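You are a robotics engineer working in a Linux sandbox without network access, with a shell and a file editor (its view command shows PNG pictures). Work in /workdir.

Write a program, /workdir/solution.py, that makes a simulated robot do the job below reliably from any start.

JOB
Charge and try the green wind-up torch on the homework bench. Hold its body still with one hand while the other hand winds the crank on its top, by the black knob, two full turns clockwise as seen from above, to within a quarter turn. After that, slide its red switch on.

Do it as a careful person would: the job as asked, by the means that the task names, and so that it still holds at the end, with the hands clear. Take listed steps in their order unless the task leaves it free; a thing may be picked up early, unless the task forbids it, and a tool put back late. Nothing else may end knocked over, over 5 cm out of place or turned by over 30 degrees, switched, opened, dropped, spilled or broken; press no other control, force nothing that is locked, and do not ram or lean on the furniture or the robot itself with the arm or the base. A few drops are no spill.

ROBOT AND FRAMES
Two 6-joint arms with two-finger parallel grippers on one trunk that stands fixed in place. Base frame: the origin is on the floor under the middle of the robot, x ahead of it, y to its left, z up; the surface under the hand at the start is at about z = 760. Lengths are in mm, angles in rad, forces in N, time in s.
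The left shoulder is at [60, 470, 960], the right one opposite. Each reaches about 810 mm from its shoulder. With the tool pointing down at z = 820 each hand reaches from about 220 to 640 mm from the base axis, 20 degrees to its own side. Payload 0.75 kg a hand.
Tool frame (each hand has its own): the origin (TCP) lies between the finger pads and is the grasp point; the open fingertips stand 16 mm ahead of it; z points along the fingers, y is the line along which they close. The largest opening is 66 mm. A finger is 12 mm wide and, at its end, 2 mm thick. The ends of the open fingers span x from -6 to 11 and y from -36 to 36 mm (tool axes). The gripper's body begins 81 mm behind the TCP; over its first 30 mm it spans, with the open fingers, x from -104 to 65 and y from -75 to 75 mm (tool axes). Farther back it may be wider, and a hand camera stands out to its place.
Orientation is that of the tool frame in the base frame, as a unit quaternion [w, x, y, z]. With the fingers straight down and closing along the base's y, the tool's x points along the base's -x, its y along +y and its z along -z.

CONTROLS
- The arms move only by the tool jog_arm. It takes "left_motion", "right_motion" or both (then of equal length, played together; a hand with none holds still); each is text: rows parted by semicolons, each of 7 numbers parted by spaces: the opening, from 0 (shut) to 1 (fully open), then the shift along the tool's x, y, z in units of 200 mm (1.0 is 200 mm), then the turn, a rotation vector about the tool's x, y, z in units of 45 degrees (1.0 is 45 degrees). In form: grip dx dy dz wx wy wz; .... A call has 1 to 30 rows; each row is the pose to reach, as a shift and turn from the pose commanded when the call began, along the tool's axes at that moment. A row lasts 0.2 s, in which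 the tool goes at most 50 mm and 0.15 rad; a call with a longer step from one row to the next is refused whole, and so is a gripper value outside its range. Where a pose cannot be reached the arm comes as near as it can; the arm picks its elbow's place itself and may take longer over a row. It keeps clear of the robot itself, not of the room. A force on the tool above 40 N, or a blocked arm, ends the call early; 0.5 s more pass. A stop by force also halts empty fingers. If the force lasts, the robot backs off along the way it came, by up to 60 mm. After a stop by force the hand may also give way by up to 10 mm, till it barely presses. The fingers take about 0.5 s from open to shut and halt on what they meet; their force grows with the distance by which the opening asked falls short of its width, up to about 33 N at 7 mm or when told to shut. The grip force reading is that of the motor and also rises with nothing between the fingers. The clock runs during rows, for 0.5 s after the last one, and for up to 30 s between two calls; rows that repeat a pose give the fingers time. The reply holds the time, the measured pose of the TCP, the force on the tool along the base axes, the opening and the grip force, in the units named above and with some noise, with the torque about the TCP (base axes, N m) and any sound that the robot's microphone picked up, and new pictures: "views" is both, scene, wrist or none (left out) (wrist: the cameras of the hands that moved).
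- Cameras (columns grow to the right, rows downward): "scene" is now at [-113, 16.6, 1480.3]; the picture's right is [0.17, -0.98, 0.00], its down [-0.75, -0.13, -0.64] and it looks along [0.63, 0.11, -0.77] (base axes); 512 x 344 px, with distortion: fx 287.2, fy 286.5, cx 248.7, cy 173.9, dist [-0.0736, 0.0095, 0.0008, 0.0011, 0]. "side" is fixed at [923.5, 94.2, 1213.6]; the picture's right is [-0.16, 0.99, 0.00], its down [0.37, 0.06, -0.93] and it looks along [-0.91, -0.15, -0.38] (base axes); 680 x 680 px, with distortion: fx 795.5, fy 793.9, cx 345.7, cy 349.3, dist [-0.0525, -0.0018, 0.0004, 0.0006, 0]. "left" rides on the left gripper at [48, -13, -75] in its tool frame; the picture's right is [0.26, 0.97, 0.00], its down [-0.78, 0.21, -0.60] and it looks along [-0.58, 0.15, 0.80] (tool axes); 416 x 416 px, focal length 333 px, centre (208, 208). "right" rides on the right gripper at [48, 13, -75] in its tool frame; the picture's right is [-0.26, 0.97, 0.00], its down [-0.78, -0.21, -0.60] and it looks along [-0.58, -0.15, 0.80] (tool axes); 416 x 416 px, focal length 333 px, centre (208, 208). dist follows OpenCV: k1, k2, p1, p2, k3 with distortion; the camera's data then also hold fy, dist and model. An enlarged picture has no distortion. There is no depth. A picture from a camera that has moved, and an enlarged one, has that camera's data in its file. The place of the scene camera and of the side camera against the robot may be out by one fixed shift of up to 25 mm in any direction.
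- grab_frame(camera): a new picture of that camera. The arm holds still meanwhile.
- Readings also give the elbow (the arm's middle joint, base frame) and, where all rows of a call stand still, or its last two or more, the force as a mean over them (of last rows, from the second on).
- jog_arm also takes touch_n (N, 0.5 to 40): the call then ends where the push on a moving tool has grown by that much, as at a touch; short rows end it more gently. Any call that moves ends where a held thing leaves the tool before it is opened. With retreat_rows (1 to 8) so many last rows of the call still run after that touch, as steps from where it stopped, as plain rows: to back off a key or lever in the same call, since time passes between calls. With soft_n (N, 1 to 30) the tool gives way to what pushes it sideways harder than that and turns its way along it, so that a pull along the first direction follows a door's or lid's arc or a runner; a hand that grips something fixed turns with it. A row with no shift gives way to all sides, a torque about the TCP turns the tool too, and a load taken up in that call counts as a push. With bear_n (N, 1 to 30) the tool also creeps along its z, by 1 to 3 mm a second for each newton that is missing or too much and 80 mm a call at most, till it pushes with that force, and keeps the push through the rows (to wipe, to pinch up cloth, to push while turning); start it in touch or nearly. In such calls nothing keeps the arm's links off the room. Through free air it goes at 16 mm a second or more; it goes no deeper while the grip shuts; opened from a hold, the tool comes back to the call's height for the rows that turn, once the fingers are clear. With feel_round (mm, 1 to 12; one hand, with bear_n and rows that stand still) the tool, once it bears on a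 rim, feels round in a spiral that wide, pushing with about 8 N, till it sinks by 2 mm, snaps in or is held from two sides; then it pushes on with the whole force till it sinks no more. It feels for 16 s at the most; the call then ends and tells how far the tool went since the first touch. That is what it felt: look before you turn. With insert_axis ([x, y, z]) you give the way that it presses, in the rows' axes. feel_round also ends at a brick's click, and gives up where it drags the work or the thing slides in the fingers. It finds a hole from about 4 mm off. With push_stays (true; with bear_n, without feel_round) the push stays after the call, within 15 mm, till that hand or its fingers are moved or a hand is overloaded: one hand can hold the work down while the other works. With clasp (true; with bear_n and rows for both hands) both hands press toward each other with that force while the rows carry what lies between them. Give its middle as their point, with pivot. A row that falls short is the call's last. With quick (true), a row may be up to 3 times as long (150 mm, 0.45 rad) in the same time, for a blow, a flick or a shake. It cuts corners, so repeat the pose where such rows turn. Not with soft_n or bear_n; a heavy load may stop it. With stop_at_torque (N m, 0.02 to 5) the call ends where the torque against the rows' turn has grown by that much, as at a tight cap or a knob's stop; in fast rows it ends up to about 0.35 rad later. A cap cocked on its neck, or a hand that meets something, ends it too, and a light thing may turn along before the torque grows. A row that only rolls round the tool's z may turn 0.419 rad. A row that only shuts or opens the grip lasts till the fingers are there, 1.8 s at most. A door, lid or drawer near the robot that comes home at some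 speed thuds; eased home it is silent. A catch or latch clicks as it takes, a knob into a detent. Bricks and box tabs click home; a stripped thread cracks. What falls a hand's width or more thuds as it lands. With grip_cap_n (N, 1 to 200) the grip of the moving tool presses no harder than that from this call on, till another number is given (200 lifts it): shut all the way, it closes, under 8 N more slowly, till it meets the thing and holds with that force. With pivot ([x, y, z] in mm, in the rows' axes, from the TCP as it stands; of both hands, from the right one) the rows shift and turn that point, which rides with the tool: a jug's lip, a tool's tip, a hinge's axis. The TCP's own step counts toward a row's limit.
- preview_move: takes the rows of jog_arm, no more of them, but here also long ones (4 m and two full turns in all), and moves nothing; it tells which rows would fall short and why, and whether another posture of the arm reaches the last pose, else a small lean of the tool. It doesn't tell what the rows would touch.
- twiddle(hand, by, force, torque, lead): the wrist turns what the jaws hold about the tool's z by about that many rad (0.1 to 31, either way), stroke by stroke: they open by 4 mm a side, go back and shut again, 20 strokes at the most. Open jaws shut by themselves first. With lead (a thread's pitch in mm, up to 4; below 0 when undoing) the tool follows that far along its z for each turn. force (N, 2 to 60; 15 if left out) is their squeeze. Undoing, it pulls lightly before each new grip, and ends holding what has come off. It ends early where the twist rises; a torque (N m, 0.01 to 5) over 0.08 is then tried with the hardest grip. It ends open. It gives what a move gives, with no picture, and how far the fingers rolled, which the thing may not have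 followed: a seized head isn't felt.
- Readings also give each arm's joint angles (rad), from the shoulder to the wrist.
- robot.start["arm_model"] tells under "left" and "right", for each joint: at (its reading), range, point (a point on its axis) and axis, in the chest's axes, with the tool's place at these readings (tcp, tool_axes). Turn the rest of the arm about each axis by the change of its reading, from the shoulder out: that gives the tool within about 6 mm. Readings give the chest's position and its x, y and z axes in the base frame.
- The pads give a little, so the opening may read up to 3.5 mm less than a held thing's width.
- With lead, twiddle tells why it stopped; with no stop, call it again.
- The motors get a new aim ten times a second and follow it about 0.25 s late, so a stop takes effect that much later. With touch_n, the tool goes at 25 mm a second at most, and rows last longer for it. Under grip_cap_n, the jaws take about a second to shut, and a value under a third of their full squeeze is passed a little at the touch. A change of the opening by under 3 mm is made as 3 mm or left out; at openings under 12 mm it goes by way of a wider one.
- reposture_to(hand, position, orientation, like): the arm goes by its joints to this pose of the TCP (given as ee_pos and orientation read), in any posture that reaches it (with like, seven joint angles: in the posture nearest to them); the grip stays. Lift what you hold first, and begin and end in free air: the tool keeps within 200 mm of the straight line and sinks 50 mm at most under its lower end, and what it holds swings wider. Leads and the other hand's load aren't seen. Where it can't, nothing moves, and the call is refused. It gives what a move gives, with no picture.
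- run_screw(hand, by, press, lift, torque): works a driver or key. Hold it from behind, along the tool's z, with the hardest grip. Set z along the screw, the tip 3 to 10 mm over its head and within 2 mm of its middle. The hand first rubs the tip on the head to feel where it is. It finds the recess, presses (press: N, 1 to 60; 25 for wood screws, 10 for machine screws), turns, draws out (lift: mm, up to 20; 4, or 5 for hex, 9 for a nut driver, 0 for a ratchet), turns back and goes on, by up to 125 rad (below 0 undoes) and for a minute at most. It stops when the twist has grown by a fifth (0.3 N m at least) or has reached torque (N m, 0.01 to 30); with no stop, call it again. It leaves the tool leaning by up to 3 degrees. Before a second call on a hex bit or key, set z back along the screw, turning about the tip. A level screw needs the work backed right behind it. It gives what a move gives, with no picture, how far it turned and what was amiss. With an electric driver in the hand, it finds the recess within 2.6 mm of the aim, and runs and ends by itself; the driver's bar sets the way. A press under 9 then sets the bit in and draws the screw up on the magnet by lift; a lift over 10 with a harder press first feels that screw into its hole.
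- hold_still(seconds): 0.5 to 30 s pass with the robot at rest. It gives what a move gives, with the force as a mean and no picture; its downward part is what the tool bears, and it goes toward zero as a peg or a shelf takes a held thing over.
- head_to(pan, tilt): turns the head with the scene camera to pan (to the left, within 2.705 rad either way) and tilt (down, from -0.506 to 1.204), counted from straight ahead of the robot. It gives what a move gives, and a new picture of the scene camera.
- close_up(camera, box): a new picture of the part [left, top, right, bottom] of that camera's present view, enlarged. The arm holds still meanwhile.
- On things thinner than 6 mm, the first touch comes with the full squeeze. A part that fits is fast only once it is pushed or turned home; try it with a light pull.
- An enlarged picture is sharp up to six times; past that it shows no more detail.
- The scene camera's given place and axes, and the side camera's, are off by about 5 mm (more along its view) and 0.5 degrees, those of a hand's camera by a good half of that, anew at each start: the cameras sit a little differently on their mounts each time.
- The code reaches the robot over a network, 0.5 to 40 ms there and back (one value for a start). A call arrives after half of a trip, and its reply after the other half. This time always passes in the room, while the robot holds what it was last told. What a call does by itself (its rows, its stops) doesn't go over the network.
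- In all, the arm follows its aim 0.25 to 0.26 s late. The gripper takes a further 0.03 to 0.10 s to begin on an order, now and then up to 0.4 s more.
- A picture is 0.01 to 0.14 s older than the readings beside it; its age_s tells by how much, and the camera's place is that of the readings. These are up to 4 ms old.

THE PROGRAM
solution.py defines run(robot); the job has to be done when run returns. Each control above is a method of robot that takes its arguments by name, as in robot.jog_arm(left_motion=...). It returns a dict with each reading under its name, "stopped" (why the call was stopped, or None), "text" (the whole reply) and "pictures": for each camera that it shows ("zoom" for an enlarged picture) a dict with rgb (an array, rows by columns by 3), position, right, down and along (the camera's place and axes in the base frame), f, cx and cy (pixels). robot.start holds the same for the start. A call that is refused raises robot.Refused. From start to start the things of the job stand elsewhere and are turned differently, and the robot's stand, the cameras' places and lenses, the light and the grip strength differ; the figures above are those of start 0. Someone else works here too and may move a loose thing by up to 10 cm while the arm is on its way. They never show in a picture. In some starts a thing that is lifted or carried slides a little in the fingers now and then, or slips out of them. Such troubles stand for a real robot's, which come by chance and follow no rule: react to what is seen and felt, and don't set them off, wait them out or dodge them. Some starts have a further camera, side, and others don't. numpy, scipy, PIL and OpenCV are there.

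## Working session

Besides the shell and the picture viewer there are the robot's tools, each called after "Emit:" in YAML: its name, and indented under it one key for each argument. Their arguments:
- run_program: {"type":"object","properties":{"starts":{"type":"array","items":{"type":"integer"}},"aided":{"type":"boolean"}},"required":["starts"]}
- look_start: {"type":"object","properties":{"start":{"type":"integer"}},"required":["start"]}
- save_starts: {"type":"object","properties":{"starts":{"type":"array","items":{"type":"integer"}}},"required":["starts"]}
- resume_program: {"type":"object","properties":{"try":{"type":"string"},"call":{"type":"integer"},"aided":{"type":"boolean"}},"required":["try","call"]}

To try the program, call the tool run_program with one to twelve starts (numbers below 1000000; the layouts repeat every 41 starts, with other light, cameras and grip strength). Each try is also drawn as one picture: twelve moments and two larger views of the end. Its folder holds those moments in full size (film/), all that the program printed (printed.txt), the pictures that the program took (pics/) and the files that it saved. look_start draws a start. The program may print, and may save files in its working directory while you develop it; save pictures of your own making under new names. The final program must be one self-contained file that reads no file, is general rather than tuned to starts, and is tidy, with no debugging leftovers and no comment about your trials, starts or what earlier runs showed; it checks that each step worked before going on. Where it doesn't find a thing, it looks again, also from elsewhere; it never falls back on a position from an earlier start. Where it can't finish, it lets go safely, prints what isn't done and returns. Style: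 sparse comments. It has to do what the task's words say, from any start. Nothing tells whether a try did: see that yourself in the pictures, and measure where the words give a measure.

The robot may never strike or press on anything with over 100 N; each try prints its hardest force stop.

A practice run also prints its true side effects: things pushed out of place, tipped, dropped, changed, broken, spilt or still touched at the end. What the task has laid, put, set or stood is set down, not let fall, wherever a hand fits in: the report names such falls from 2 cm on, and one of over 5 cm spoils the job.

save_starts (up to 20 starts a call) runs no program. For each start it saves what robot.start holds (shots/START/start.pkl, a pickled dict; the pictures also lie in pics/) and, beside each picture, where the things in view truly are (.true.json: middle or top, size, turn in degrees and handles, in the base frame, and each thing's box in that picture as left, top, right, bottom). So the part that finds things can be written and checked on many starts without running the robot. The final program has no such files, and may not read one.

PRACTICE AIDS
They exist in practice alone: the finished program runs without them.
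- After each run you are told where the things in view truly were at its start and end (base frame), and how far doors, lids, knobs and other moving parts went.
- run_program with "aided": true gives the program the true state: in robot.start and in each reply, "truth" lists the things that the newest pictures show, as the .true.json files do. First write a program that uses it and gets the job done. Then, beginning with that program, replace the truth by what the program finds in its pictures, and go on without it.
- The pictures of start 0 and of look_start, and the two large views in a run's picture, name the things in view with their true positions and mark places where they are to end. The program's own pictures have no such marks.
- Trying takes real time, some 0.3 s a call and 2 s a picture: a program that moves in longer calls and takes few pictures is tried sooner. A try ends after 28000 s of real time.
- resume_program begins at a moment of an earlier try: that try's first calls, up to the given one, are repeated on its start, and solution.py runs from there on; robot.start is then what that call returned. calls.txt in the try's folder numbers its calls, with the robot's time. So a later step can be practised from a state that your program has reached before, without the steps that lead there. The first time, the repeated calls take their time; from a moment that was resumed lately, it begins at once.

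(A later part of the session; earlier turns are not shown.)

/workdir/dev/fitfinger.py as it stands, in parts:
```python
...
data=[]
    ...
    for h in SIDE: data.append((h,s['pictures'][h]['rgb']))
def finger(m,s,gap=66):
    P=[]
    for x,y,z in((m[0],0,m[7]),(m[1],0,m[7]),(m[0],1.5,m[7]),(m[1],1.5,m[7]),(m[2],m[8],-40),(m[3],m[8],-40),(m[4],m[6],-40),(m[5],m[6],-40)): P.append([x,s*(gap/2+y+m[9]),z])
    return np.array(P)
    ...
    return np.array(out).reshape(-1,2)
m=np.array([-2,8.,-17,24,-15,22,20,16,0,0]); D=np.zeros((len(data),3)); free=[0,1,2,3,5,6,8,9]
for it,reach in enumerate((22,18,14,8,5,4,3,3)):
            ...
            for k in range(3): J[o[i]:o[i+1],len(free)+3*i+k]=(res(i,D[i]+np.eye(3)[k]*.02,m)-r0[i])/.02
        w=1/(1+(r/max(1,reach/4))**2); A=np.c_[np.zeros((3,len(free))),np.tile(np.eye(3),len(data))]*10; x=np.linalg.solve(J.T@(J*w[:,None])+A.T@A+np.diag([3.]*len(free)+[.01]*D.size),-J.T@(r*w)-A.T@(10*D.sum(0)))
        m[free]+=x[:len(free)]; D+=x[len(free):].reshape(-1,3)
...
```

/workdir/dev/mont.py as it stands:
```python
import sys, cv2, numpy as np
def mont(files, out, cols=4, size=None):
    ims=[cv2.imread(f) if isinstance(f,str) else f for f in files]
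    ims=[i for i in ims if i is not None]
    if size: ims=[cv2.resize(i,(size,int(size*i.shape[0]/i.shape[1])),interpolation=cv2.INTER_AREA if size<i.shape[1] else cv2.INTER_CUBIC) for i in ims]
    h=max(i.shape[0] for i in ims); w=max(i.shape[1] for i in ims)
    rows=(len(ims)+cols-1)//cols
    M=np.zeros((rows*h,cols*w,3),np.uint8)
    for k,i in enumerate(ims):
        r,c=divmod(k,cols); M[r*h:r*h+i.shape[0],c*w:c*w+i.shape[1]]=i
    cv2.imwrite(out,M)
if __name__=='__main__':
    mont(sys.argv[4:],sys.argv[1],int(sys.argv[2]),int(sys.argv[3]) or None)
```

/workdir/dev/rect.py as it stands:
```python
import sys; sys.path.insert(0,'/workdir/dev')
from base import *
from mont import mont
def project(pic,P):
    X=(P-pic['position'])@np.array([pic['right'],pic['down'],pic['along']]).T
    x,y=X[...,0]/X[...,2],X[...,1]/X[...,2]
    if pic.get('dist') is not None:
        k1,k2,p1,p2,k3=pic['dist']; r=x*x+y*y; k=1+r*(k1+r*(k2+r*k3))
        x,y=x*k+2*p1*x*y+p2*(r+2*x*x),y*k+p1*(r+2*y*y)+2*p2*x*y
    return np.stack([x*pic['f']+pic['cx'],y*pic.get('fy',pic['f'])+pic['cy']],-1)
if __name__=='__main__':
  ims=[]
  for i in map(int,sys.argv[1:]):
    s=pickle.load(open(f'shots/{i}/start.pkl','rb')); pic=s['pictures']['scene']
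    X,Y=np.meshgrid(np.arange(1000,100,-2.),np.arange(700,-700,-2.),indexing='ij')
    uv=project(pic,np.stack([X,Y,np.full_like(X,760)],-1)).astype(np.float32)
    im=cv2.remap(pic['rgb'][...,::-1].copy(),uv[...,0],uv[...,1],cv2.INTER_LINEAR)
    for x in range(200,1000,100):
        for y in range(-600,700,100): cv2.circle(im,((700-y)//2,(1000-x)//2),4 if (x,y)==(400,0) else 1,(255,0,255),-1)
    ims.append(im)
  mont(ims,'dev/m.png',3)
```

View /workdir/dev/m.png

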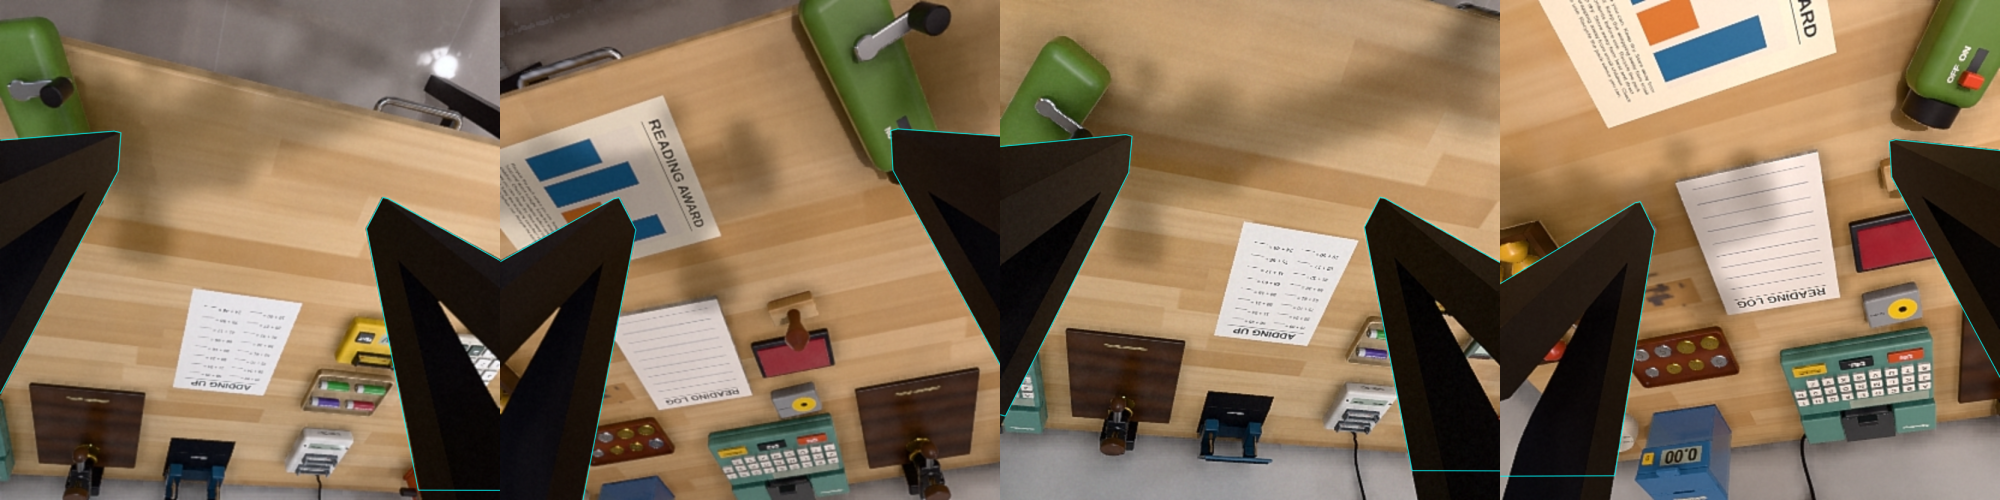

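```bash
cd /workdir; python3 - <<'E'
s=open('dev/fitfinger.py').read()
s=s.replace("w=1/(1+(r/max(1,reach/4))**2);","w=1/(1+(r/max(1,reach/4))**2); w[np.r_[o[1:]-1,o[1:]-2,o[1:]-3]]=1;").replace("m=np.array([-2,8.,-17,24,-15,22,20,16,0,0])","m=np.array([-1.5,8.2,-21,24,-15,19,26,16,5,-.3])")
s+="\nprint(np.argsort(-np.abs(D).max(1))[:4],np.sort(-np.abs(D).max(1))[:4],np.sort([np.median(np.abs(x)) for x in r0])[-5:]); np.save('dev/camoff.npy',D)\n"
open('dev/fitfinger.py','w').write(s)
E
python3 dev/fitfinger.py | tail -9
```

```text
[ -1.16   8.71 -21.09  23.27 -15.    19.06  28.6   16.     5.41  -0.2 ] 0.18289132631889515 [0. 0. 0.] [2.9  2.6  5.44] [16.95 12.73 32.35]
[ -1.19   8.71 -21.09  23.27 -15.    19.06  28.6   16.     5.4   -0.17] 0.18116396459413409 [0. 0. 0.] [2.85 2.57 5.37] [15.88 11.71 29.89]
[[ 0.14  0.25  0.43]
 [-1.05 -1.89  3.31]
 [ 2.31 -0.06 -2.17]
 [-3.82 -2.89  4.96]
 [ 1.69 -1.44 -3.03]
 [-4.76  3.45  1.46]]
[50 13 51 39] [-29.89 -19.73 -17.69  -7.84] [0.41 0.41 0.43 0.49 0.54]
```

```bash
cd /workdir; python3 - <<'E'
s=open('dev/fitfinger.py').read()
s=s.replace("def finger(m,s,gap=66):","mont([data[i][1][...,::-1] for i in (50,13,51,39)],'dev/m2.png',4,400)\ndata=[d for i,d in enumerate(data) if i not in (50,13,51)]\ndef finger(m,s,gap=66):")
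open('dev/fitfinger.py','w').write(s)
E
python3 dev/fitfinger.py | tail -8
```

```text
[ -0.99   8.81 -20.98  23.33 -15.    19.04  28.99  16.     5.43  -0.46] 0.19371331720006424 [0. 0. 0.] [3.29 2.88 5.61] [19.97 16.61 34.75]
[[ -0.12   0.35   1.23]
 [ -1.29  -1.99   4.1 ]
 [ 10.93  -8.64 -21.98]
 [ -4.05  -2.99   5.75]
 [  1.4   -1.34  -2.13]
 [ -4.98   3.3    2.28]]
[53  2 24 65] [-34.75 -21.98  -7.75  -7.43] [0.43 0.44 0.47 0.52 0.55]
```

View /workdir/dev/m2.png

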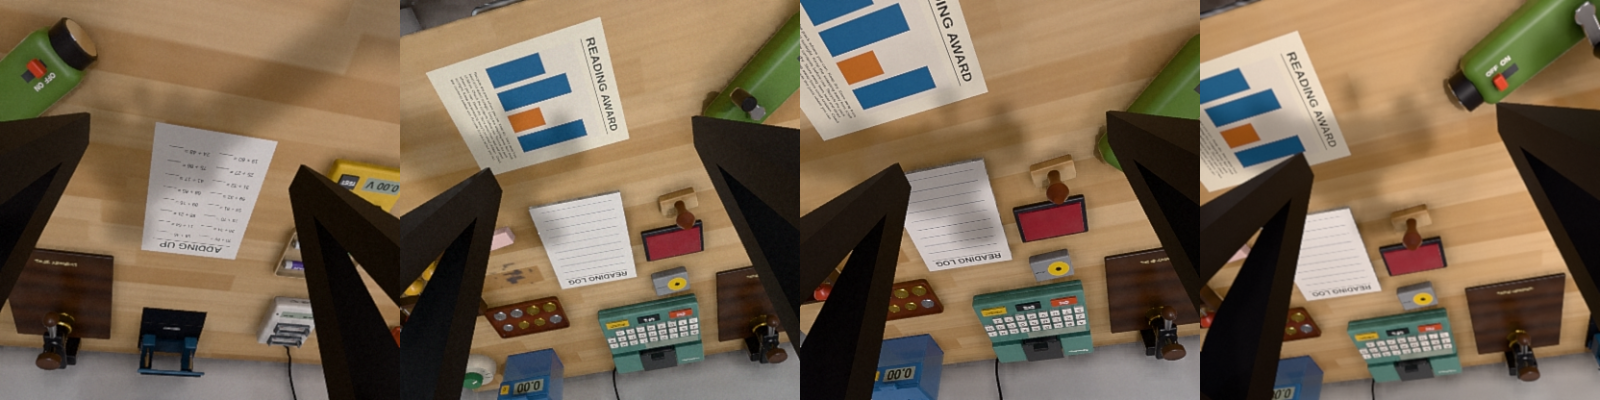

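```bash
cd /workdir; python3 - <<'E'
s=open('dev/fitfinger.py').read()
s=s.replace("data=[d for i,d in enumerate(data) if i not in (50,13,51)]\n","").replace("np.tile(np.eye(3),len(data))]*10;","np.tile(np.eye(3),len(data))]*0;").replace("[3.]*len(free)","[.3]*len(free)")
open('dev/fitfinger.py','w').write(s)
E
python3 dev/fitfinger.py | tail -8;  sed -i 's/free=\[0,1,2,3,5,6,8,9\]/free=[0,1,2,3,5,6,7,8,9]/' dev/fitfinger.py; python3 dev/fitfinger.py | tail -8
```

```text
[  0.99  10.83 -18.95  25.96 -15.    21.11  28.82  16.     5.42  -0.37] 0.18059391075605902 [1.91 0.37 0.47] [2.11 1.94 3.05] [6.56 4.68 7.51]
[[ 2.02  0.33  0.99]
 [ 0.84 -1.94  3.81]
 [ 4.17  0.03 -1.57]
 [-1.92 -2.93  5.44]
 [ 3.54 -1.35 -2.37]
 [-2.86  3.36  1.95]]
[25 39 68  7] [-7.51 -7.26 -7.18 -6.56] [0.37 0.4  0.43 0.43 0.54]
[  4.55  13.58 -12.98  23.06 -15.    22.67  25.18   9.09   4.77  -2.9 ] 0.17860353910826632 [1.64 0.34 0.55] [1.95 2.09 2.82] [5.93 5.32 7.06]
[[ 1.74  1.3   1.01]
 [ 0.66 -2.78  3.65]
 [ 3.73  1.01 -1.32]
 [-1.89 -3.7   5.19]
 [ 3.15 -0.25 -2.09]
 [-2.75  2.11  1.95]]
[25 68 39  7] [-7.06 -6.75 -6.58 -5.93] [0.4  0.4  0.43 0.46 0.53]
```

```bash
cd /workdir; cat > dev/col.py <<'E'
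import sys; sys.path.insert(0,'/workdir/dev')
from base import *
from rect import project
import json
out={}
for i in range(41):
    s=pickle.load(open(f'shots/{i}/start.pkl','rb'))
    T={t['name']:t for t in json.load(open(f'shots/{i}/pics/000_scene.true.json'))['things']}
    for c in ('scene','left','right'):
        im=s['pictures'][c]['rgb'].astype(float)+1; r,g,b=im.transpose(2,0,1)
        a=np.log(g/r); bb=np.log(g/b)
        green=cv2.erode(((a>0.05)&(bb>.35)&(g>35)).astype(np.uint8),np.ones((5,5)))>0
        wood=(a<-.1)&(a>-.5)&(bb>.2)&(bb<.9)&(r>90)
        blk=cv2.erode((im.max(-1)<70).astype(np.uint8),np.ones((5,5)))>0
        for n,m in(('green',green),('wood',wood),('black',blk)):
            if m.sum()>60: out.setdefault((c=='scene',n),[]).append([np.median(a[m]),np.median(bb[m]),np.median(g[m]),np.percentile(a[m],5),np.percentile(a[m],95),np.percentile(bb[m],5),np.percentile(bb[m],95)])
for k,v in out.items():
    v=np.array(v); print(k,len(v),'\n  min',v.min(0),'\n  med',np.median(v,0),'\n  max',v.max(0))
E
python3 dev/col.py
```

```text
(True, 'green') 41 
  min [ 0.21  0.69 76.    0.16  0.24  0.42  0.85] 
  med [  0.26   0.85 112.5    0.21   0.29   0.63   1.16] 
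  max [  0.32   1.17 143.     0.28   0.36   0.86   1.56]
(True, 'wood') 41 
  min [ -0.27   0.3  129.    -0.35  -0.22   0.22   0.48] 
  med [ -0.23   0.36 145.    -0.3   -0.18   0.26   0.6 ] 
  max [ -0.18   0.41 175.    -0.24  -0.13   0.3    0.66]
(True, 'black') 41 
  min [-0.14 -0.13 29.   -0.59 -0.06 -0.29  0.07] 
  med [-0.07 -0.03 36.   -0.37  0.18 -0.17  0.34] 
  max [ 0.    0.04 42.   -0.27  0.43 -0.07  0.59]
(False, 'green') 76 
  min [ 0.16  0.48 73.    0.08  0.2   0.37  0.8 ] 
  med [  0.26   0.82 111.     0.18   0.32   0.57   1.18] 
  max [  0.79   1.25 152.     0.6    1.08   0.8    1.98]
(False, 'wood') 82 
  min [ -0.29   0.23 119.    -0.35  -0.25   0.2    0.34] 
  med [ -0.22   0.34 147.5   -0.28  -0.18   0.27   0.49] 
  max [ -0.15   0.4  199.    -0.21  -0.12   0.32   0.64]
(False, 'black') 82 
  min [-0.42  0.13 14.   -0.69 -0.15 -0.63  0.53] 
  med [-0.33  0.36 18.5  -0.54  0.   -0.22  0.92] 
  max [-0.19  0.56 30.   -0.32  0.25  0.05  1.39]
```

```bash
cd /workdir; cat > src/10_geometry.py <<'E'
"""Wind the torch's crank two turns clockwise while holding its body, then slide its switch on.

Lengths are in mm, angles in rad. Poses are 4 x 4 matrices. The torch's frame lies on the bench
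under its middle, with x from the lens to the crank end.
"""
import itertools

import cv2
import numpy as np
from scipy.spatial.transform import Rotation

BENCH = 760.0
HANDS = {"left": -1, "right": 1}
OTHER = {"left": "right", "right": "left"}
rad = np.radians


class Unfinished(Exception):
    """The job cannot be carried on."""


# ---------------------------------------------------------------- poses

def turn(x=0.0, y=0.0, z=0.0):
    return Rotation.from_rotvec([x, y, z]).as_matrix()


def rotvec(matrix):
    return Rotation.from_matrix(matrix[:3, :3]).as_rotvec()


def pose(rotation=np.eye(3), position=(0, 0, 0)):
    result = np.eye(4)
    result[:3, :3], result[:3, 3] = rotation, position
    return result


def shifted(frame, by):
    return pose(position=by) @ frame


def apply(frame, points):
    return np.asarray(points) @ np.swapaxes(frame[..., :3, :3], -1, -2) + frame[..., None, :3, 3]


def lying(x, y, yaw):
    return pose(turn(z=yaw), (x, y, BENCH))


def heading(frame):
    return np.arctan2(frame[1, 0], frame[0, 0])


def levelled(frame):
    return lying(frame[0, 3], frame[1, 3], heading(frame))


def wrap(angle):
    return (angle + np.pi) % (2 * np.pi) - np.pi


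def apart(a, b):
    return np.linalg.norm(a[:3, 3] - b[:3, 3]), np.linalg.norm(rotvec(a[:3, :3].T @ b[:3, :3]))


def line(a, b, step=20.0, angle=0.08):
    """Evenly spaced poses after a, up to b."""
    way, spin = b[:3, 3] - a[:3, 3], rotvec(a[:3, :3].T @ b[:3, :3])
    count = max(1, int(np.ceil(max(np.linalg.norm(way) / step, np.linalg.norm(spin) / angle))))
    return [pose(a[:3, :3] @ turn(*(spin * s)), a[:3, 3] + way * s) for s in np.arange(1, count + 1) / count]


# ---------------------------------------------------------------- arm kinematics

SHOULDER = np.array([60.0, -470.0, 960.0])
UPPER_ARM, ELBOW_BEND, FOREARM, WRIST = 305.85, 0.196, 300.0, 199.7


def forward(hand, q):
    swing = turn(z=q[0])
    forearm = swing @ turn(y=q[1] + q[2])
    tool = forearm @ turn(z=q[3]) @ turn(y=q[4]) @ turn(z=q[5])
    elbow = SHOULDER * [1, HANDS[hand], 1] + UPPER_ARM * (swing @ turn(y=q[1] + ELBOW_BEND))[:, 2]
    return pose(tool, elbow + FOREARM * forearm[:, 2] + WRIST * tool[:, 2])


def inverse(hand, tool):
    """Joint angles for a pose or a stack of poses, elbow up and wrist bent down."""
    tool = np.asarray(tool)
    x, y, z = np.moveaxis(tool[..., :3, 3] - WRIST * tool[..., :3, 2] - SHOULDER * [1, HANDS[hand], 1], -1, 0)
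    swing, chord, span = np.arctan2(y, x), np.arctan2(np.hypot(x, y), z), np.sqrt(x * x + y * y + z * z)
    upper = chord - np.arccos(np.clip((UPPER_ARM**2 + span**2 - FOREARM**2) / (2 * UPPER_ARM * span), -1, 1))
    lower = chord + np.arccos(np.clip((FOREARM**2 + span**2 - UPPER_ARM**2) / (2 * FOREARM * span), -1, 1))
    along = np.stack([np.cos(swing) * np.sin(lower), np.sin(swing) * np.sin(lower), np.cos(lower)], -1)
    across = np.stack([-np.sin(swing), np.cos(swing), 0 * swing], -1)
    m = np.stack([np.cross(across, along), across, along], -2) @ tool[..., :3, :3]
    return np.stack([swing, upper - ELBOW_BEND, lower - upper + ELBOW_BEND, np.arctan2(m[..., 1, 2], m[..., 0, 2]),
                     np.arccos(np.clip(m[..., 2, 2], -1, 1)), np.arctan2(m[..., 2, 1], -m[..., 2, 0])], -1)


def joint_room(q):
    """Roughly the angle left before a joint's end, the stretched arm or the straight wrist."""
    q = np.moveaxis(q, -1, 0)
    return np.min([1.7 - abs(q[0]), 1.17 - q[1], 0.6 * (q[2] - 0.3), 2.9 - q[2], 0.7 * (2.95 - abs(q[3])),
                   0.7 * (q[4] - 0.15), 2.12 - q[4], 0.7 * (2.95 - abs(q[5]))], 0)


# ---------------------------------------------------------------- shapes

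def ball(count):
    k = np.arange(count) + 0.5
    z = 1 - 2 * k / count
    return np.c_[np.sqrt(1 - z * z) * np.cos(2.4 * k), np.sqrt(1 - z * z) * np.sin(2.4 * k), z]


def corners(*spans):
    return np.array(list(itertools.product(*spans)), float)


def rounded_box(centre, half, radius, count):
    dots = ball(count)
    return np.array(centre) + np.sign(dots) * (np.array(half) - radius) + radius * dots


def cylinder(radius, low, high):
    a = np.linspace(0, 2 * np.pi, 32, endpoint=False)
    return np.vstack([np.c_[radius * np.cos(a), radius * np.sin(a), np.full(32, z)] for z in (low, high)])


BODY_WIDTH, BODY_TOP = 55.0, 45.0
PIVOT, THROW, KNOB_WIDTH, KNOB_TOP = np.array([38.5, 0.0, 0.0]), 35.0, 16.0, 88.0
SWITCH, SWITCH_HALF, SWITCH_TRAVEL = np.array([-43.8, -4.0, 50.7]), (4.0, 6.9, 5.9), 14.0
BODY_DOTS = rounded_box((8.5, 0, 22.5), (74.8, 27.2, 22.3), 12.0, 700)
HEAD_DOTS = cylinder(21.0, -83.7, -64.0)[:, [2, 0, 1]] + [0, 0, 22.5]
SWITCH_DOTS = rounded_box(SWITCH, SWITCH_HALF, 2.0, 160)
KNOB_DOTS, HUB_DOTS = cylinder(7.9, 60.0, KNOB_TOP) + [THROW, 0, 0], cylinder(8.0, BODY_TOP, 59.0)
LEVER_DOTS = corners((0, THROW + 5), (-5.5, 5.5), (54, 59))


def knob_at(crank):
    return PIVOT + THROW * np.array([np.cos(crank), np.sin(crank), 0])


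def torch_parts(crank, slide):
    """Each convex part of the torch as points in its frame."""
    lever = pose(turn(z=crank), PIVOT)
    return {"body": BODY_DOTS, "head": HEAD_DOTS, "switch": SWITCH_DOTS + [slide, 0, 0],
            "knob": apply(lever, KNOB_DOTS), "lever": apply(lever, LEVER_DOTS), "hub": apply(lever, HUB_DOTS)}


PAD = np.array([4.0, 0.0, 10.0])
HAND_BLOCKS = [corners((-30, 30), (-77, 77), (-106, -81)), corners((-35, 35), (-35, 35), (-230, -100)),
               corners((45, 65), (-23, 23), (-92, -70)),
               np.array([[x, y, z] for x, z in ((-104, -108), (-93, -92), (-30, -110), (-61, -142)) for y in (-23, 23)])]


def finger(side, gap):
    outline = np.array([[-0.9, -0.4, 15.5], [8.9, -0.4, 15.5], [-0.9, 1.1, 15.5], [8.9, 1.1, 15.5],
                        [-20.9, 5.0, -40.5], [24.0, 5.0, -40.5], [-17.0, 28.4, -40.5], [19.2, 28.4, -40.5]])
    return (outline + [0, gap / 2, 0]) * [1, side, 1]


def finger_root(side, gap):
    return (corners((-24, 28), (5, 27), (-81, -40)) + [0, gap / 2, 0]) * [1, side, 1]


def grip_pose(point, pointing, tilt, camera_up):
    """Tool pose with the pads at the point and the fingers tilted towards the given direction."""
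    rotation = turn(z=pointing) @ turn(y=np.pi - tilt) @ turn(z=np.pi * camera_up)
    return pose(rotation, np.asarray(point) - rotation @ PAD)


E
cat > src/20_vision.py <<'E'
# ---------------------------------------------------------------- pictures

def is_green(c):
    return (c[..., 1] > 1.05 * c[..., 0] + 2) & (c[..., 1] > 1.3 * c[..., 2]) & (c[..., 1] > 25)


def is_red(c):
    return (c[..., 0] > 1.9 * c[..., 1] + 10) & (c[..., 0] > 1.9 * c[..., 2]) & (c[..., 0] > 60)


def is_wood(c):
    r, g, b = np.moveaxis(c, -1, 0)
    return (r > 1.08 * g) & (r < 1.65 * g) & (g > 1.16 * b) & (g < 2.6 * b) & (r > 65)


def is_black(c):
    return (c.max(-1) < 75) & ~is_green(c)


# For each colour: its test, the channel weights that set it off, and the least step at an edge.
EDGES = {"green": (is_green, (-1.0, 1.3, -0.3), 14), "red": (is_red, (1.0, -1.0, 0.0), 30),
         "black": (is_black, (-0.5, -0.5, 0.0), 25)}
PART_COLOURS = {"body": "green", "switch": "red", "knob": "black", "head": "black"}
COVERED_BY = {"body": ("head", "switch", "knob", "lever", "hub"), "switch": ("knob", "lever", "hub"),
              "knob": ("lever",), "head": ("body", "switch", "knob")}


class View:
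    """An undistorted picture, its camera, and the pixels that the robot's hands hide."""

    def __init__(self, picture):
        rgb = np.ascontiguousarray(picture["rgb"])
        self.focal = np.array([picture["f"], picture.get("fy") or picture["f"]])
        self.centre = np.array([picture["cx"], picture["cy"]])
        if picture.get("dist") is not None:
            matrix = np.array([[self.focal[0], 0, self.centre[0]], [0, self.focal[1], self.centre[1]], [0, 0, 1]])
            rgb = cv2.undistort(rgb, matrix, np.array(picture["dist"], float))
        self.rgb = rgb.astype(np.float32)
        axes = np.array([picture["right"], picture["down"], picture["along"]]).T
        self.camera = pose(Rotation.from_matrix(axes).as_matrix(), picture["position"])
        self.hidden = np.zeros(rgb.shape[:2], bool)

    def depth(self, points):
        return (points - self.camera[:3, 3]) @ self.camera[:3, 2]

    def project(self, points):
        local = (points - self.camera[:3, 3]) @ self.camera[:3, :3]
        return local[..., :2] / np.maximum(local[..., 2:], 5.0) * self.focal + self.centre

    def ground(self, pixel, height):
        ray = self.camera[:3, :3] @ np.append((pixel - self.centre) / self.focal, 1)
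        return self.camera[:3, 3] + ray * (height - self.camera[2, 3]) / min(ray[2], -1e-3)

    def sample(self, pixels, image=None, outside=0):
        image = self.rgb if image is None else image.astype(np.float32)
        maps = np.clip(pixels, -9, 9999).astype(np.float32)
        return cv2.remap(image, maps[..., 0], maps[..., 1], cv2.INTER_LINEAR, borderValue=(outside,) * 3)

    def region(self, points, grow=0):
        mask = np.zeros(self.hidden.shape, np.uint8)
        if (self.depth(points) > 5).any():
            hull = cv2.convexHull(np.round(self.project(points)).astype(np.int32))
            cv2.fillConvexPoly(mask, hull, 1)
            if grow >= 1:
                cv2.polylines(mask, [hull], True, 1, 2 * int(min(grow, 60)))
        return mask > 0

    def hide(self, points, margin):
        self.hidden |= self.region(points, margin * self.focal[0] / max(self.depth(points).mean(), 40))

    def outline(self, points, spacing):
        """Points along a convex part's silhouette, with their pixels and outward normals."""
        points = points[self.depth(points) > 15]
        if len(points) < 4:
            return np.zeros((0, 3)), np.zeros((0, 2)), np.zeros((0, 2))
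        order = cv2.convexHull(self.project(points).astype(np.float32), returnPoints=False)[:, 0]
        ring = points[np.append(order, order[0])]
        pixels, depth = self.project(ring), self.depth(ring)
        sides = np.diff(pixels, axis=0)
        lengths = np.linalg.norm(sides, axis=1) + 1e-9
        ends = np.cumsum(lengths)
        marks = np.arange(spacing / 2, ends[-1], spacing)
        i = np.searchsorted(ends, marks)
        share = 1 - (ends[i] - marks) / lengths[i]
        share = share / depth[i + 1] / (share / depth[i + 1] + (1 - share) / depth[i])
        spots = ring[i] + share[:, None] * (ring[i + 1] - ring[i])
        return spots, self.project(spots), sides[i][:, ::-1] * [1, -1] / lengths[i, None]

    def edges(self, points, colour, reach, spacing, covered):
        """Where a part's silhouette really runs: model points, found pixels, normals, and how many were sought."""
        spots, pixels, normals = self.outline(points, spacing)
        if len(spots):
            free = self.sample(pixels[:, None] + np.array([-3, 0, 3])[:, None] * normals[:, None], covered, 1).max(1) == 0
            spots, pixels, normals = spots[free], pixels[free], normals[free]
        if not len(spots):
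            return spots, pixels, normals, 0
        test, weights, least = EDGES[colour]
        steps = np.arange(-reach - 4, reach + 4.1, 0.5)
        places = pixels[:, None] + steps[:, None] * normals[:, None]
        colours, blocked = self.sample(places), self.sample(places, self.hidden, 1) > 0
        level, inside = colours @ np.array(weights), test(colours)
        drop = level[:, :-6] - level[:, 6:]
        fits = inside[:, :-16] & inside[:, 2:-14] & ~inside[:, 14:-2] & ~inside[:, 16:]
        fits &= ~blocked[:, :-16] & ~blocked[:, 16:] & (drop[:, 5:-5] > least)
        score = fits * drop[:, 5:-5] * (1 - 0.3 * abs(steps[8:-8]) / reach)
        window = score.argmax(1)[:, None] + np.arange(11)
        peak = np.take_along_axis(drop, window, 1)
        peak = np.maximum(peak - 0.6 * peak.max(1, keepdims=True), 0) + 1e-9
        offset = (peak * steps[window + 3]).sum(1) / peak.sum(1)
        found = score.max(1) > 0
        return spots[found], (pixels + offset[:, None] * normals)[found], normals[found], len(spots)


def solve(misfit, start, mean, spread, scale):
    """Robust least squares with a Gaussian prior; gives the values, their covariance and the last misfits."""
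    values = np.array(start, float)
    for _ in range(4):
        errors = misfit(values)
        slope = np.stack([(misfit(values + 0.01 * step) - errors) / 0.01 for step in np.eye(len(values))], 1)
        weights = 1 / (1 + (errors / scale) ** 2) / max(scale, 1.0) ** 2
        normal = slope.T @ (slope * weights[:, None]) + np.diag(1 / spread**2)
        values -= np.linalg.solve(normal, slope.T @ (errors * weights) + (values - mean) / spread**2)
    return values, np.linalg.inv(normal), misfit(values)


def mount_offset(view, tool, gap):
    """How far a hand's camera sits off its nominal place (tool axes), from the outline of the open fingers."""
    fingers = [finger(side, gap) for side in (-1, 1)]
    covered = np.zeros(view.hidden.shape, bool)
    covered[int(0.8 * len(covered)):] = True
    best, best_count = None, 0
    for start in ((0, 0, 0), (2, 0, 3), (-2, 0, -3), (0, 3, 0), (0, -3, 0)):
        offset = np.array(start, float)
        for reach in (16, 9, 5, 3):
            found = [view.edges(apply(tool, f - offset), "black", reach, 5, covered) for f in fingers]
            spots, pixels, normals = (np.concatenate([f[k] for f in found]) for k in range(3))
            spots = spots + tool[:3, :3] @ offset

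            def misfit(values):
                return ((view.project(spots - tool[:3, :3] @ values) - pixels) * normals).sum(1)

            offset, _, errors = solve(misfit, offset, 0, np.full(3, 3.0), max(reach / 4, 0.7))
        count = (abs(errors) < 1).sum()
        if count > max(best_count, 0.45 * sum(f[3] for f in found)) and abs(offset).max() < 12:
            best, best_count = offset, count
    return best


class Sighting:
    """The torch as one picture shows it: its frame, the crank's angle and the switch's travel."""

    def __init__(self, frame, crank, slide):
        self.frame, self.crank, self.slide = frame, crank, slide
        self.matched = dict.fromkeys(PART_COLOURS, 0)
        self.sought = dict.fromkeys(PART_COLOURS, 0)
        self.doubt = np.full(8, np.inf)

    def shows(self, part, least, share=0.5):
        return self.matched[part] >= max(least, share * self.sought[part])

    def sound(self):
        return self.shows("body", 20, 0.55) and self.doubt[:2].max() < 2.5


def fit_outline(view, guess, slack, reaches):
    """Fit the torch's silhouettes to a picture. slack: how far its height (mm) and tilt (degrees) may be off."""
    middle = np.array([0.0, 0.0, 35.0])
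    anchor = apply(guess.frame, middle)[0]
    spread = np.array([25, 25, slack[0], slack[1], slack[1], 12, 20, 8], float)

    def state(v):
        rotation = guess.frame[:3, :3] @ turn(*rad(v[3:6]))
        frame = pose(rotation, anchor + guess.frame[:3, :3] @ v[:3] - rotation @ middle)
        return frame, guess.crank + rad(v[6]), guess.slide + v[7]

    def carrier(part, frame, crank, slide):
        if part == "knob":
            return frame @ pose(position=knob_at(crank))
        return frame @ pose(position=(slide, 0, 0)) if part == "switch" else frame

    values = np.zeros(8)
    for reach in reaches:
        now = state(values)
        parts = {name: apply(now[0], dots) for name, dots in torch_parts(*now[1:]).items()}
        regions = {name: view.region(dots, 2) for name, dots in parts.items()}
        found = {}
        for name, colour in PART_COLOURS.items():
            covered = np.any([view.hidden] + [regions[other] for other in COVERED_BY[name]], 0)
            spots, pixels, normals, sought = view.edges(parts[name], colour, reach, 6 if name == "body" else 4, covered)
            found[name] = apply(np.linalg.inv(carrier(name, *now)), spots), pixels, normals, sought

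        def misfit(v):
            moved = state(v)
            return np.concatenate([((view.project(apply(carrier(name, *moved), spots)) - pixels) * normals).sum(1)
                                   for name, (spots, pixels, normals, _) in found.items()])

        values, covariance, errors = solve(misfit, values, 0, spread, max(reach / 4, 0.8))
    result = Sighting(*state(values))
    result.doubt = np.sqrt(np.diag(covariance))
    for name, part_errors in zip(found, np.split(errors, np.cumsum([len(f[0]) for f in found.values()]))):
        result.matched[name], result.sought[name] = int((abs(part_errors) < 1.6).sum()), found[name][3]
    return result


def rough_frames(view, near, reach, yaws, slide):
    """The likeliest flat poses of the torch near a place, by matching its silhouette in a plan view."""
    cell, height, half = 2.5, BENCH + 35, 56
    more = int(reach / cell)
    seen = ~view.hidden
    green, wood = is_green(view.rgb) * seen * 1.0, is_wood(view.rgb) * seen * 1.0
    black, red = is_black(view.rgb) * seen * 1.0, is_red(view.rgb) * seen * 1.0
    evidence = {"body": green - 0.8 * (seen - green) + 0.5 * black, "switch": 4 * red - green, "head": 0.6 * black - green}
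    axis = np.arange(-half - more, half + more + 1) * cell
    grid = np.stack(np.broadcast_arrays(near[0] + axis[None], near[1] + axis[:, None], height), -1)
    plans = {name: view.sample(view.project(grid), image) for name, image in evidence.items()}
    eye, results = view.camera[:3, 3], []
    for yaw in yaws:
        parts, shapes = torch_parts(0, slide), {}
        for name in evidence:
            rays = apply(lying(near[0], near[1], yaw), parts[name]) - eye
            plan = (eye + rays * (height - eye[2]) / np.minimum(rays[:, 2:], -10))[:, :2] - near[:2]
            hull = cv2.convexHull(np.round(plan / cell + half).astype(np.int32))
            shapes[name] = cv2.fillConvexPoly(np.zeros((2 * half + 1,) * 2, np.float32), hull, 1)
        shapes["head"] *= 1 - shapes["body"]
        shapes["body"] *= 1 - shapes["switch"]
        score = sum(cv2.matchTemplate(plans[name], shapes[name], cv2.TM_CCORR) for name in evidence)
        _, value, _, (i, j) = cv2.minMaxLoc(score)
        results.append((value, lying(near[0] + (i - more) * cell, near[1] + (j - more) * cell, yaw)))
    return [frame for _, frame in sorted(results, key=lambda r: -r[0])]


def rough_crank(view, frame, angles):
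    """The angle at which the picture best shows a bare lever and a black knob."""
    lever = corners(np.linspace(11, 27, 6), (-2.5, 0, 2.5), (59,))
    knob = corners(THROW + np.array([-4, 0, 4]), (-4, 0, 4), (66, 76, 86))
    coloured = is_green(view.rgb) | is_wood(view.rgb)
    bare = np.where(view.hidden, 0.5, ~coloured)
    black = np.where(view.hidden, 0.5, 0.5 * is_black(view.rgb) + 0.5 * ~coloured)
    frames = np.array([frame @ pose(turn(z=a), PIVOT) for a in angles])
    score = sum(view.sample(view.project(apply(frames, dots)), image, 0.5).mean(1)
                for dots, image in ((lever, bare), (knob, black)))
    best = score >= score.max() - 0.03
    close = best & (abs(wrap(angles - angles[score.argmax()])) < 0.4)
    return angles[score.argmax()] + wrap(angles[close] - angles[score.argmax()]).mean()


def search(view, near, reach, yaws, crank_angles, slide, slack):
    """Find the torch around a place; None if no pose there matches the picture."""
    first = rough_frames(view, near, reach, yaws, slide)
    starts = [first[0]] + [f for f in first if abs(wrap(heading(f) - heading(first[0]))) > 2][:1]
    best = None
    for start in starts:
        frame = rough_frames(view, start[:3, 3], 20, heading(start) + rad(np.arange(-8, 9, 4)), slide)[0]
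        seen = fit_outline(view, Sighting(frame, rough_crank(view, frame, crank_angles), slide), slack, (12, 7, 4))
        seen.crank = rough_crank(view, seen.frame, crank_angles)
        seen = fit_outline(view, seen, slack, (8, 5, 3, 3))
        if seen.sound() and (best is None or sum(seen.matched.values()) > sum(best.matched.values())):
            best = seen
    return best


def green_places(view):
    """Bench positions of the green patches that are large enough to be the torch, largest first."""
    green = cv2.morphologyEx(is_green(view.rgb).astype(np.uint8), cv2.MORPH_CLOSE, np.ones((3, 3), np.uint8))
    _, _, stats, centres = cv2.connectedComponentsWithStats(green)
    places = []
    for area, centre in zip(stats[1:, cv2.CC_STAT_AREA], centres[1:]):
        place = view.ground(centre, BENCH + 30)
        size = area * (view.depth(place) / view.focal[0]) ** 2
        if 1200 < size < 25000 and np.hypot(*place[:2]) < 1100:
            places.append((size, place))
    return [place for _, place in sorted(places, key=lambda p: -p[0])]


E
cat > dev/tv.py <<'E'
import sys,pickle,json,time; sys.path.insert(0,'/workdir/dev')
exec(open('/workdir/src/10_geometry.py').read()+open('/workdir/src/20_vision.py').read())
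from mont import mont
np.set_printoptions(precision=2, suppress=True, linewidth=200)
def toolpose(s,h):
    q=s[h+'_orientation']; return pose(Rotation.from_quat([*q[1:],q[0]]).as_matrix(),s[h+'_ee_pos'])
def draw(view,s,k=2):
    im=np.clip(view.rgb,0,255).astype(np.uint8)[...,::-1].copy(); im[view.hidden]=im[view.hidden]//2+np.array([50,0,50],np.uint8)
    im=cv2.resize(im,None,fx=k,fy=k,interpolation=cv2.INTER_CUBIC)
    if s is not None:
      for n,P in torch_parts(s.crank,s.slide).items():
        uv=view.project(apply(s.frame,P)); H=cv2.convexHull(np.round((uv*k+(k-1)/2)*16).astype(np.int32)); cv2.polylines(im,[H],True,(255,255,0),1,cv2.LINE_AA,4)
    return im
ALL=rad(np.arange(0,360,10.)); CR=rad(np.arange(0,360,4.))
if __name__=='__main__':
    Dm=np.load('dev/camoff.npy'); E=[]
    for i in range(41):
        s=pickle.load(open(f'shots/{i}/start.pkl','rb')); t0=time.time()
        T={t['name']:t for t in json.load(open(f'shots/{i}/pics/000_scene.true.json'))['things']}['wind-up torch']
        offs=[mount_offset(View(s['pictures'][h]),toolpose(s,h),66) for h in HANDS]; t1=time.time()
        v=View(s['pictures']['scene']); pl=green_places(v); r=search(v,pl[0],40,ALL,CR,0,(1,.3))
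        print(i,*offs,len(pl),(r.frame[:2,3]-T['centre'][:2],round(np.degrees(wrap(heading(r.frame)-rad(T['yaw']))),1),round(np.degrees(wrap(r.crank))),list(r.matched.values())) if r else None,'%.1f %.1f'%(t1-t0,time.time()-t1))
E
python3 dev/tv.py
```

```text
0 [ 0.05 -0.21  0.74] [-1.69 -2.53  3.39] 1 None 0.1 0.3
1 [ 2.01  0.26 -1.79] [-3.07 -2.1   5.05] 2 None 0.1 0.3
2 [ 1.9  -0.92 -2.75] [-4.22  3.02  1.9 ] 1 None 0.1 0.3
3 [ 2.49 -0.95 -4.12] [ 5.35 -3.78 -3.71] 3 None 0.1 0.3
4 [-0.39  0.05  1.54] [-0.98 -0.   -2.39] 2 None 0.1 0.3
5 [-2.46  0.32 -2.56] [-1.65  0.34  2.65] 2 None 0.1 0.3
6 [ 1.46 -0.55  1.06] [ 3.56  2.97 -0.46] 1 None 0.1 0.3
7 [ 0.83 -2.62  2.64] [-0.87  0.15  3.1 ] 2 None 0.1 0.3
8 [ 1.73 -1.92 -4.74] [-1.98  1.96  2.61] 2 None 0.1 0.3
9 [-1.07  0.92  0.36] [-0.9   1.43  0.66] 1 None 0.1 0.3
10 [0.25 3.73 1.18] [ 0.93 -0.76 -4.75] 2 None 0.1 0.3
11 [-0.58 -1.16  0.25] [-2.86 -2.2   4.51] 1 None 0.1 0.3
12 [ 1.28  0.45 -2.51] [0.03 0.37 7.1 ] 2 None 0.1 0.3
13 [-3.63 -2.26  1.86] [-1.08  0.83 -3.27] 2 None 0.1 0.3
14 [-1.4   3.58  1.33] [ 1.2   3.62 -0.24] 2 None 0.1 0.3
15 [0.21 4.48 2.73] [ 4.8   3.77 -1.23] 2 None 0.1 0.3
16 [ 2.49 -2.52 -1.3 ] [-3.66 -3.09  1.1 ] 2 None 0.1 0.3
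17 [-1.93  1.69 -0.44] [-1.33 -0.9   3.38] 1 None 0.1 0.3
18 [-2.85  1.06 -1.7 ] [0.35 0.84 4.03] 1 None 0.1 0.3
19 [ 1.85 -3.28 -3.16] [ 1.72 -0.15 -7.77] 1 None 0.1 0.3
20 [ 2.45 -1.56 -2.59] [-0.64  1.34 -5.83] 1 None 0.1 0.3
21 [-1.26 -0.25 -0.68] [ 1.67 -0.55 -4.09] 1 None 0.1 0.3
22 [-0.49  4.58  2.63] [ 1.21  2.12 -0.97] 3 None 0.1 0.3
23 [ 1.89 -2.72 -0.33] [ 0.24 -1.36  1.08] 1 None 0.1 0.3
24 [4.16 1.19 0.32] [-2.76 -0.21  4.86] 1 None 0.1 0.3
25 [2.22 1.21 2.15] [ 2.15 -1.4   0.33] 2 None 0.1 0.3
26 [ 1.68  1.   -3.38] [1.92 3.6  1.82] 1 None 0.1 0.3
27 [ 1.11  1.36 -1.44] [-0.36 -1.58 -0.02] 1 None 0.1 0.3
28 [ 3.92 -1.31  0.49] [ 0.77 -1.6   1.64] 2 None 0.1 0.3
29 [-0.47  1.93  3.43] [ 0.23  1.67 -0.56] 1 None 0.1 0.3
30 [ 0.57  0.74 -4.29] [-5.11  0.06  0.79] 2 None 0.1 0.3
31 [-0.98  2.26 -0.28] [-0.59 -0.76 -1.45] 2 None 0.1 0.3
32 [ 2.2  -2.43 -6.36] [-3.91 -1.65  2.93] 1 None 0.1 0.3
33 [-0.19 -1.54 -5.01] [-3.59  0.28  3.11] 2 None 0.1 0.3
34 [-0.62  2.89  6.92] [-1.96  1.72 -1.73] 2 None 0.1 0.3
35 [ 0.06  3.47 -0.29] [-2.79  0.82  1.11] 1 None 0.1 0.3
36 [-0.93  0.7   3.72] [-0.66 -0.34  4.69] 2 None 0.1 0.3
37 [ 0.39  0.88 -3.74] [-1.06  3.09  1.71] 2 None 0.1 0.3
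38 [ 0.27  1.94 -2.08] [-0.19  0.21  1.59] 2 None 0.1 0.3
39 [-5.1   1.87  2.08] [ 2.09 -0.46  3.65] 2 None 0.1 0.3
40 [-0.54  4.17  0.16] [-0.07  0.06 -2.92] 2 None 0.1 0.3
```

```bash
cd /workdir; cat > dev/tv2.py <<'E'
import sys; sys.path.insert(0,'/workdir/dev')
from tv import *
for i in range(41):
    s=pickle.load(open(f'shots/{i}/start.pkl','rb'))
    T={t['name']:t for t in json.load(open(f'shots/{i}/pics/000_scene.true.json'))['things']}['wind-up torch']
    v=View(s['pictures']['scene']); pl=green_places(v); f=rough_frames(v,pl[0],40,ALL,0)[0]
    print(i,(f[:2,3]-T['centre'][:2]).round(),round(np.degrees(wrap(heading(f)-rad(T['yaw'])))),end=' | ')
print()
L=pickle.load(open('runs/007_start0/log.pkl','rb')); ims=[]
offs={'left':np.array([.05,-.21,.74]),'right':np.array([-1.69,-2.53,3.39])}
for k,l in enumerate(L):
    h=l['cam']
    if h not in HANDS: continue
    t0=time.time(); v=View(l['pic']); tool=toolpose(l['state'],h); v.camera[:3,3]+=tool[:3,:3]@offs[h]
    for sd in(-1,1):
        v.hide(apply(tool,finger(sd,l['state'][h+'_finger_gap'])),.6)
    tr=lying(385,-29,rad(-162)) if k<6 else lying(443,8,rad(-160))
    r=search(v,np.array([400,-10,760.]),110,ALL,CR,0,(12,3.5)); ims.append(draw(v,r,1))
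    if r:
        true=tr@np.linalg.inv(r.frame)@tool
        print(k,h,'dp',true[:3,3]-tool[:3,3],'rot',np.degrees(rotvec(true[:3,:3]@tool[:3,:3].T)),'crank %.0f slide %.1f'%(np.degrees(wrap(r.crank)),r.slide),list(r.matched.values()),list(r.sought.values()),r.doubt.round(1),'%.1f'%(time.time()-t0))
    else: print(k,None)
mont(ims,'dev/m.png',5,380)
E
python3 dev/tv2.py
```

```text
0 [24. -3.] 2 | 1 [-13.   3.] -1 | 2 [ 12. -15.] -2 | 3 [  7. -16.] 1 | 4 [29.  5.] 3 | 5 [8. 1.] -1 | 6 [-5. -2.] -1 | 7 [-5. -2.] 3 | 8 [9. 9.] -2 | 9 [12. -4.] -2 | 10 [14. -8.] -4 | 11 [30. -7.] 0 | 12 [29. -3.] -1 | 13 [7. 6.] 1 | 14 [ 13. -21.] 4 | 15 [-16.  -8.] -1 | 16 [23. -5.] -1 | 17 [15. -4.] -1 | 18 [ 6. 22.] 0 | 19 [25. 11.] 3 | 20 [-1.  6.] -2 | 21 [ 7. 18.] 7 | 22 [ 9. 24.] -6 | 23 [8. 1.] 1 | 24 [-4.  9.] -5 | 25 [ 17. -16.] 6 | 26 [29. 18.] 3 | 27 [  3. -15.] -1 | 28 [17. 16.] -1 | 29 [17. 15.] 2 | 30 [31. -6.] 5 | 31 [17. -8.] 5 | 32 [30. -5.] 4 | 33 [10.  7.] -3 | 34 [  8. -12.] -2 | 35 [31. -3.] 4 | 36 [11. 19.] -1 | 37 [ 0. -7.] 0 | 38 [21.  2.] -3 | 39 [ 5. 20.] -3 | 40 [-7. -5.] 6 | 
3 right dp [-2.74  4.08  3.96] rot [ 2.07  0.39 -0.09] crank -90 slide -0.5 [44, 14, 6, 7] [44, 14, 6, 7] [1.6 0.1 1.3 0.6 1.7 0.2 5.2 1.4] 0.4
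4 right dp [-0.79 -0.74  5.4 ] rot [ 2.05 -1.53 -0.62] crank -92 slide 0.1 [81, 20, 1, 25] [82, 20, 19, 25] [0.4 0.1 0.3 0.5 0.7 0.1 2.  0.5] 0.4
5 right dp [ 0.57 -1.97  6.72] rot [ 2.17 -1.3  -1.42] crank -94 slide 0.1 [92, 23, 2, 30] [94, 23, 13, 30] [0.4 0.1 0.2 0.4 0.5 0.1 1.5 0.4] 0.4
6 right dp [8.3  1.44 6.23] rot [ 0.48 -0.84 -3.16] crank -91 slide -0.8 [81, 2, 31, 0] [81, 2, 31, 0] [0.2 0.2 0.6 0.3 0.6 0.2 0.9 0.6] 0.3
7 right dp [6.11 2.88 5.94] rot [ 1.91 -0.53 -2.57] crank -90 slide 0.0 [73, 0, 18, 0] [73, 0, 18, 0] [0.2 0.1 0.6 0.5 0.7 0.2 1.1 8. ] 0.3
8 right dp [ 9.87 -0.28  6.95] rot [-0.58 -1.16 -2.91] crank -91 slide 0.0 [81, 0, 36, 0] [82, 0, 36, 0] [0.2 0.3 0.7 0.5 0.5 0.2 0.8 8. ] 0.3
9 None
10 None
11 right dp [-1.77  1.33  5.85] rot [ 1.15  1.79 -0.61] crank -90 slide -1.2 [54, 14, 25, 4] [61, 14, 25, 4] [0.6 0.2 0.6 0.5 0.3 0.2 2.2 1. ] 0.3
12 right dp [1.5  4.93 4.17] rot [ 1.53  0.38 -1.05] crank -90 slide -0.7 [52, 14, 21, 13] [58, 14, 21, 13] [0.9 0.1 0.6 0.4 0.6 0.1 2.5 0.8] 0.4
13 left dp [5.66 7.58 1.66] rot [ 1.37  1.02 -3.95] crank -91 slide 0.0 [59, 0, 15, 0] [59, 0, 15, 0] [0.4 0.2 1.2 0.4 1.5 0.3 2.5 8. ] 0.3
14 left dp [4.8  6.01 2.08] rot [ 0.91  1.24 -3.98] crank -91 slide 0.0 [69, 0, 26, 0] [69, 0, 26, 0] [0.2 0.2 0.7 0.4 0.7 0.2 1.2 8. ] 0.4
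15 left dp [6.29 7.16 2.91] rot [ 0.37  1.77 -3.67] crank -92 slide -0.6 [85, 11, 27, 0] [85, 11, 27, 0] [0.2 0.1 0.4 0.3 0.6 0.2 1.  0.4] 0.4
16 left dp [1.89 3.82 1.74] rot [ 2.6   1.87 -2.32] crank -92 slide -0.5 [82, 3, 16, 0] [82, 3, 16, 0] [0.3 0.3 0.4 0.2 0.5 0.4 1.3 0.5] 0.3
17 left dp [7.1  7.75 1.27] rot [ 3.87  0.93 -0.88] crank -89 slide -0.8 [58, 9, 26, 6] [75, 9, 26, 6] [0.2 0.3 0.4 0.2 0.3 0.2 1.3 0.7] 0.4
```

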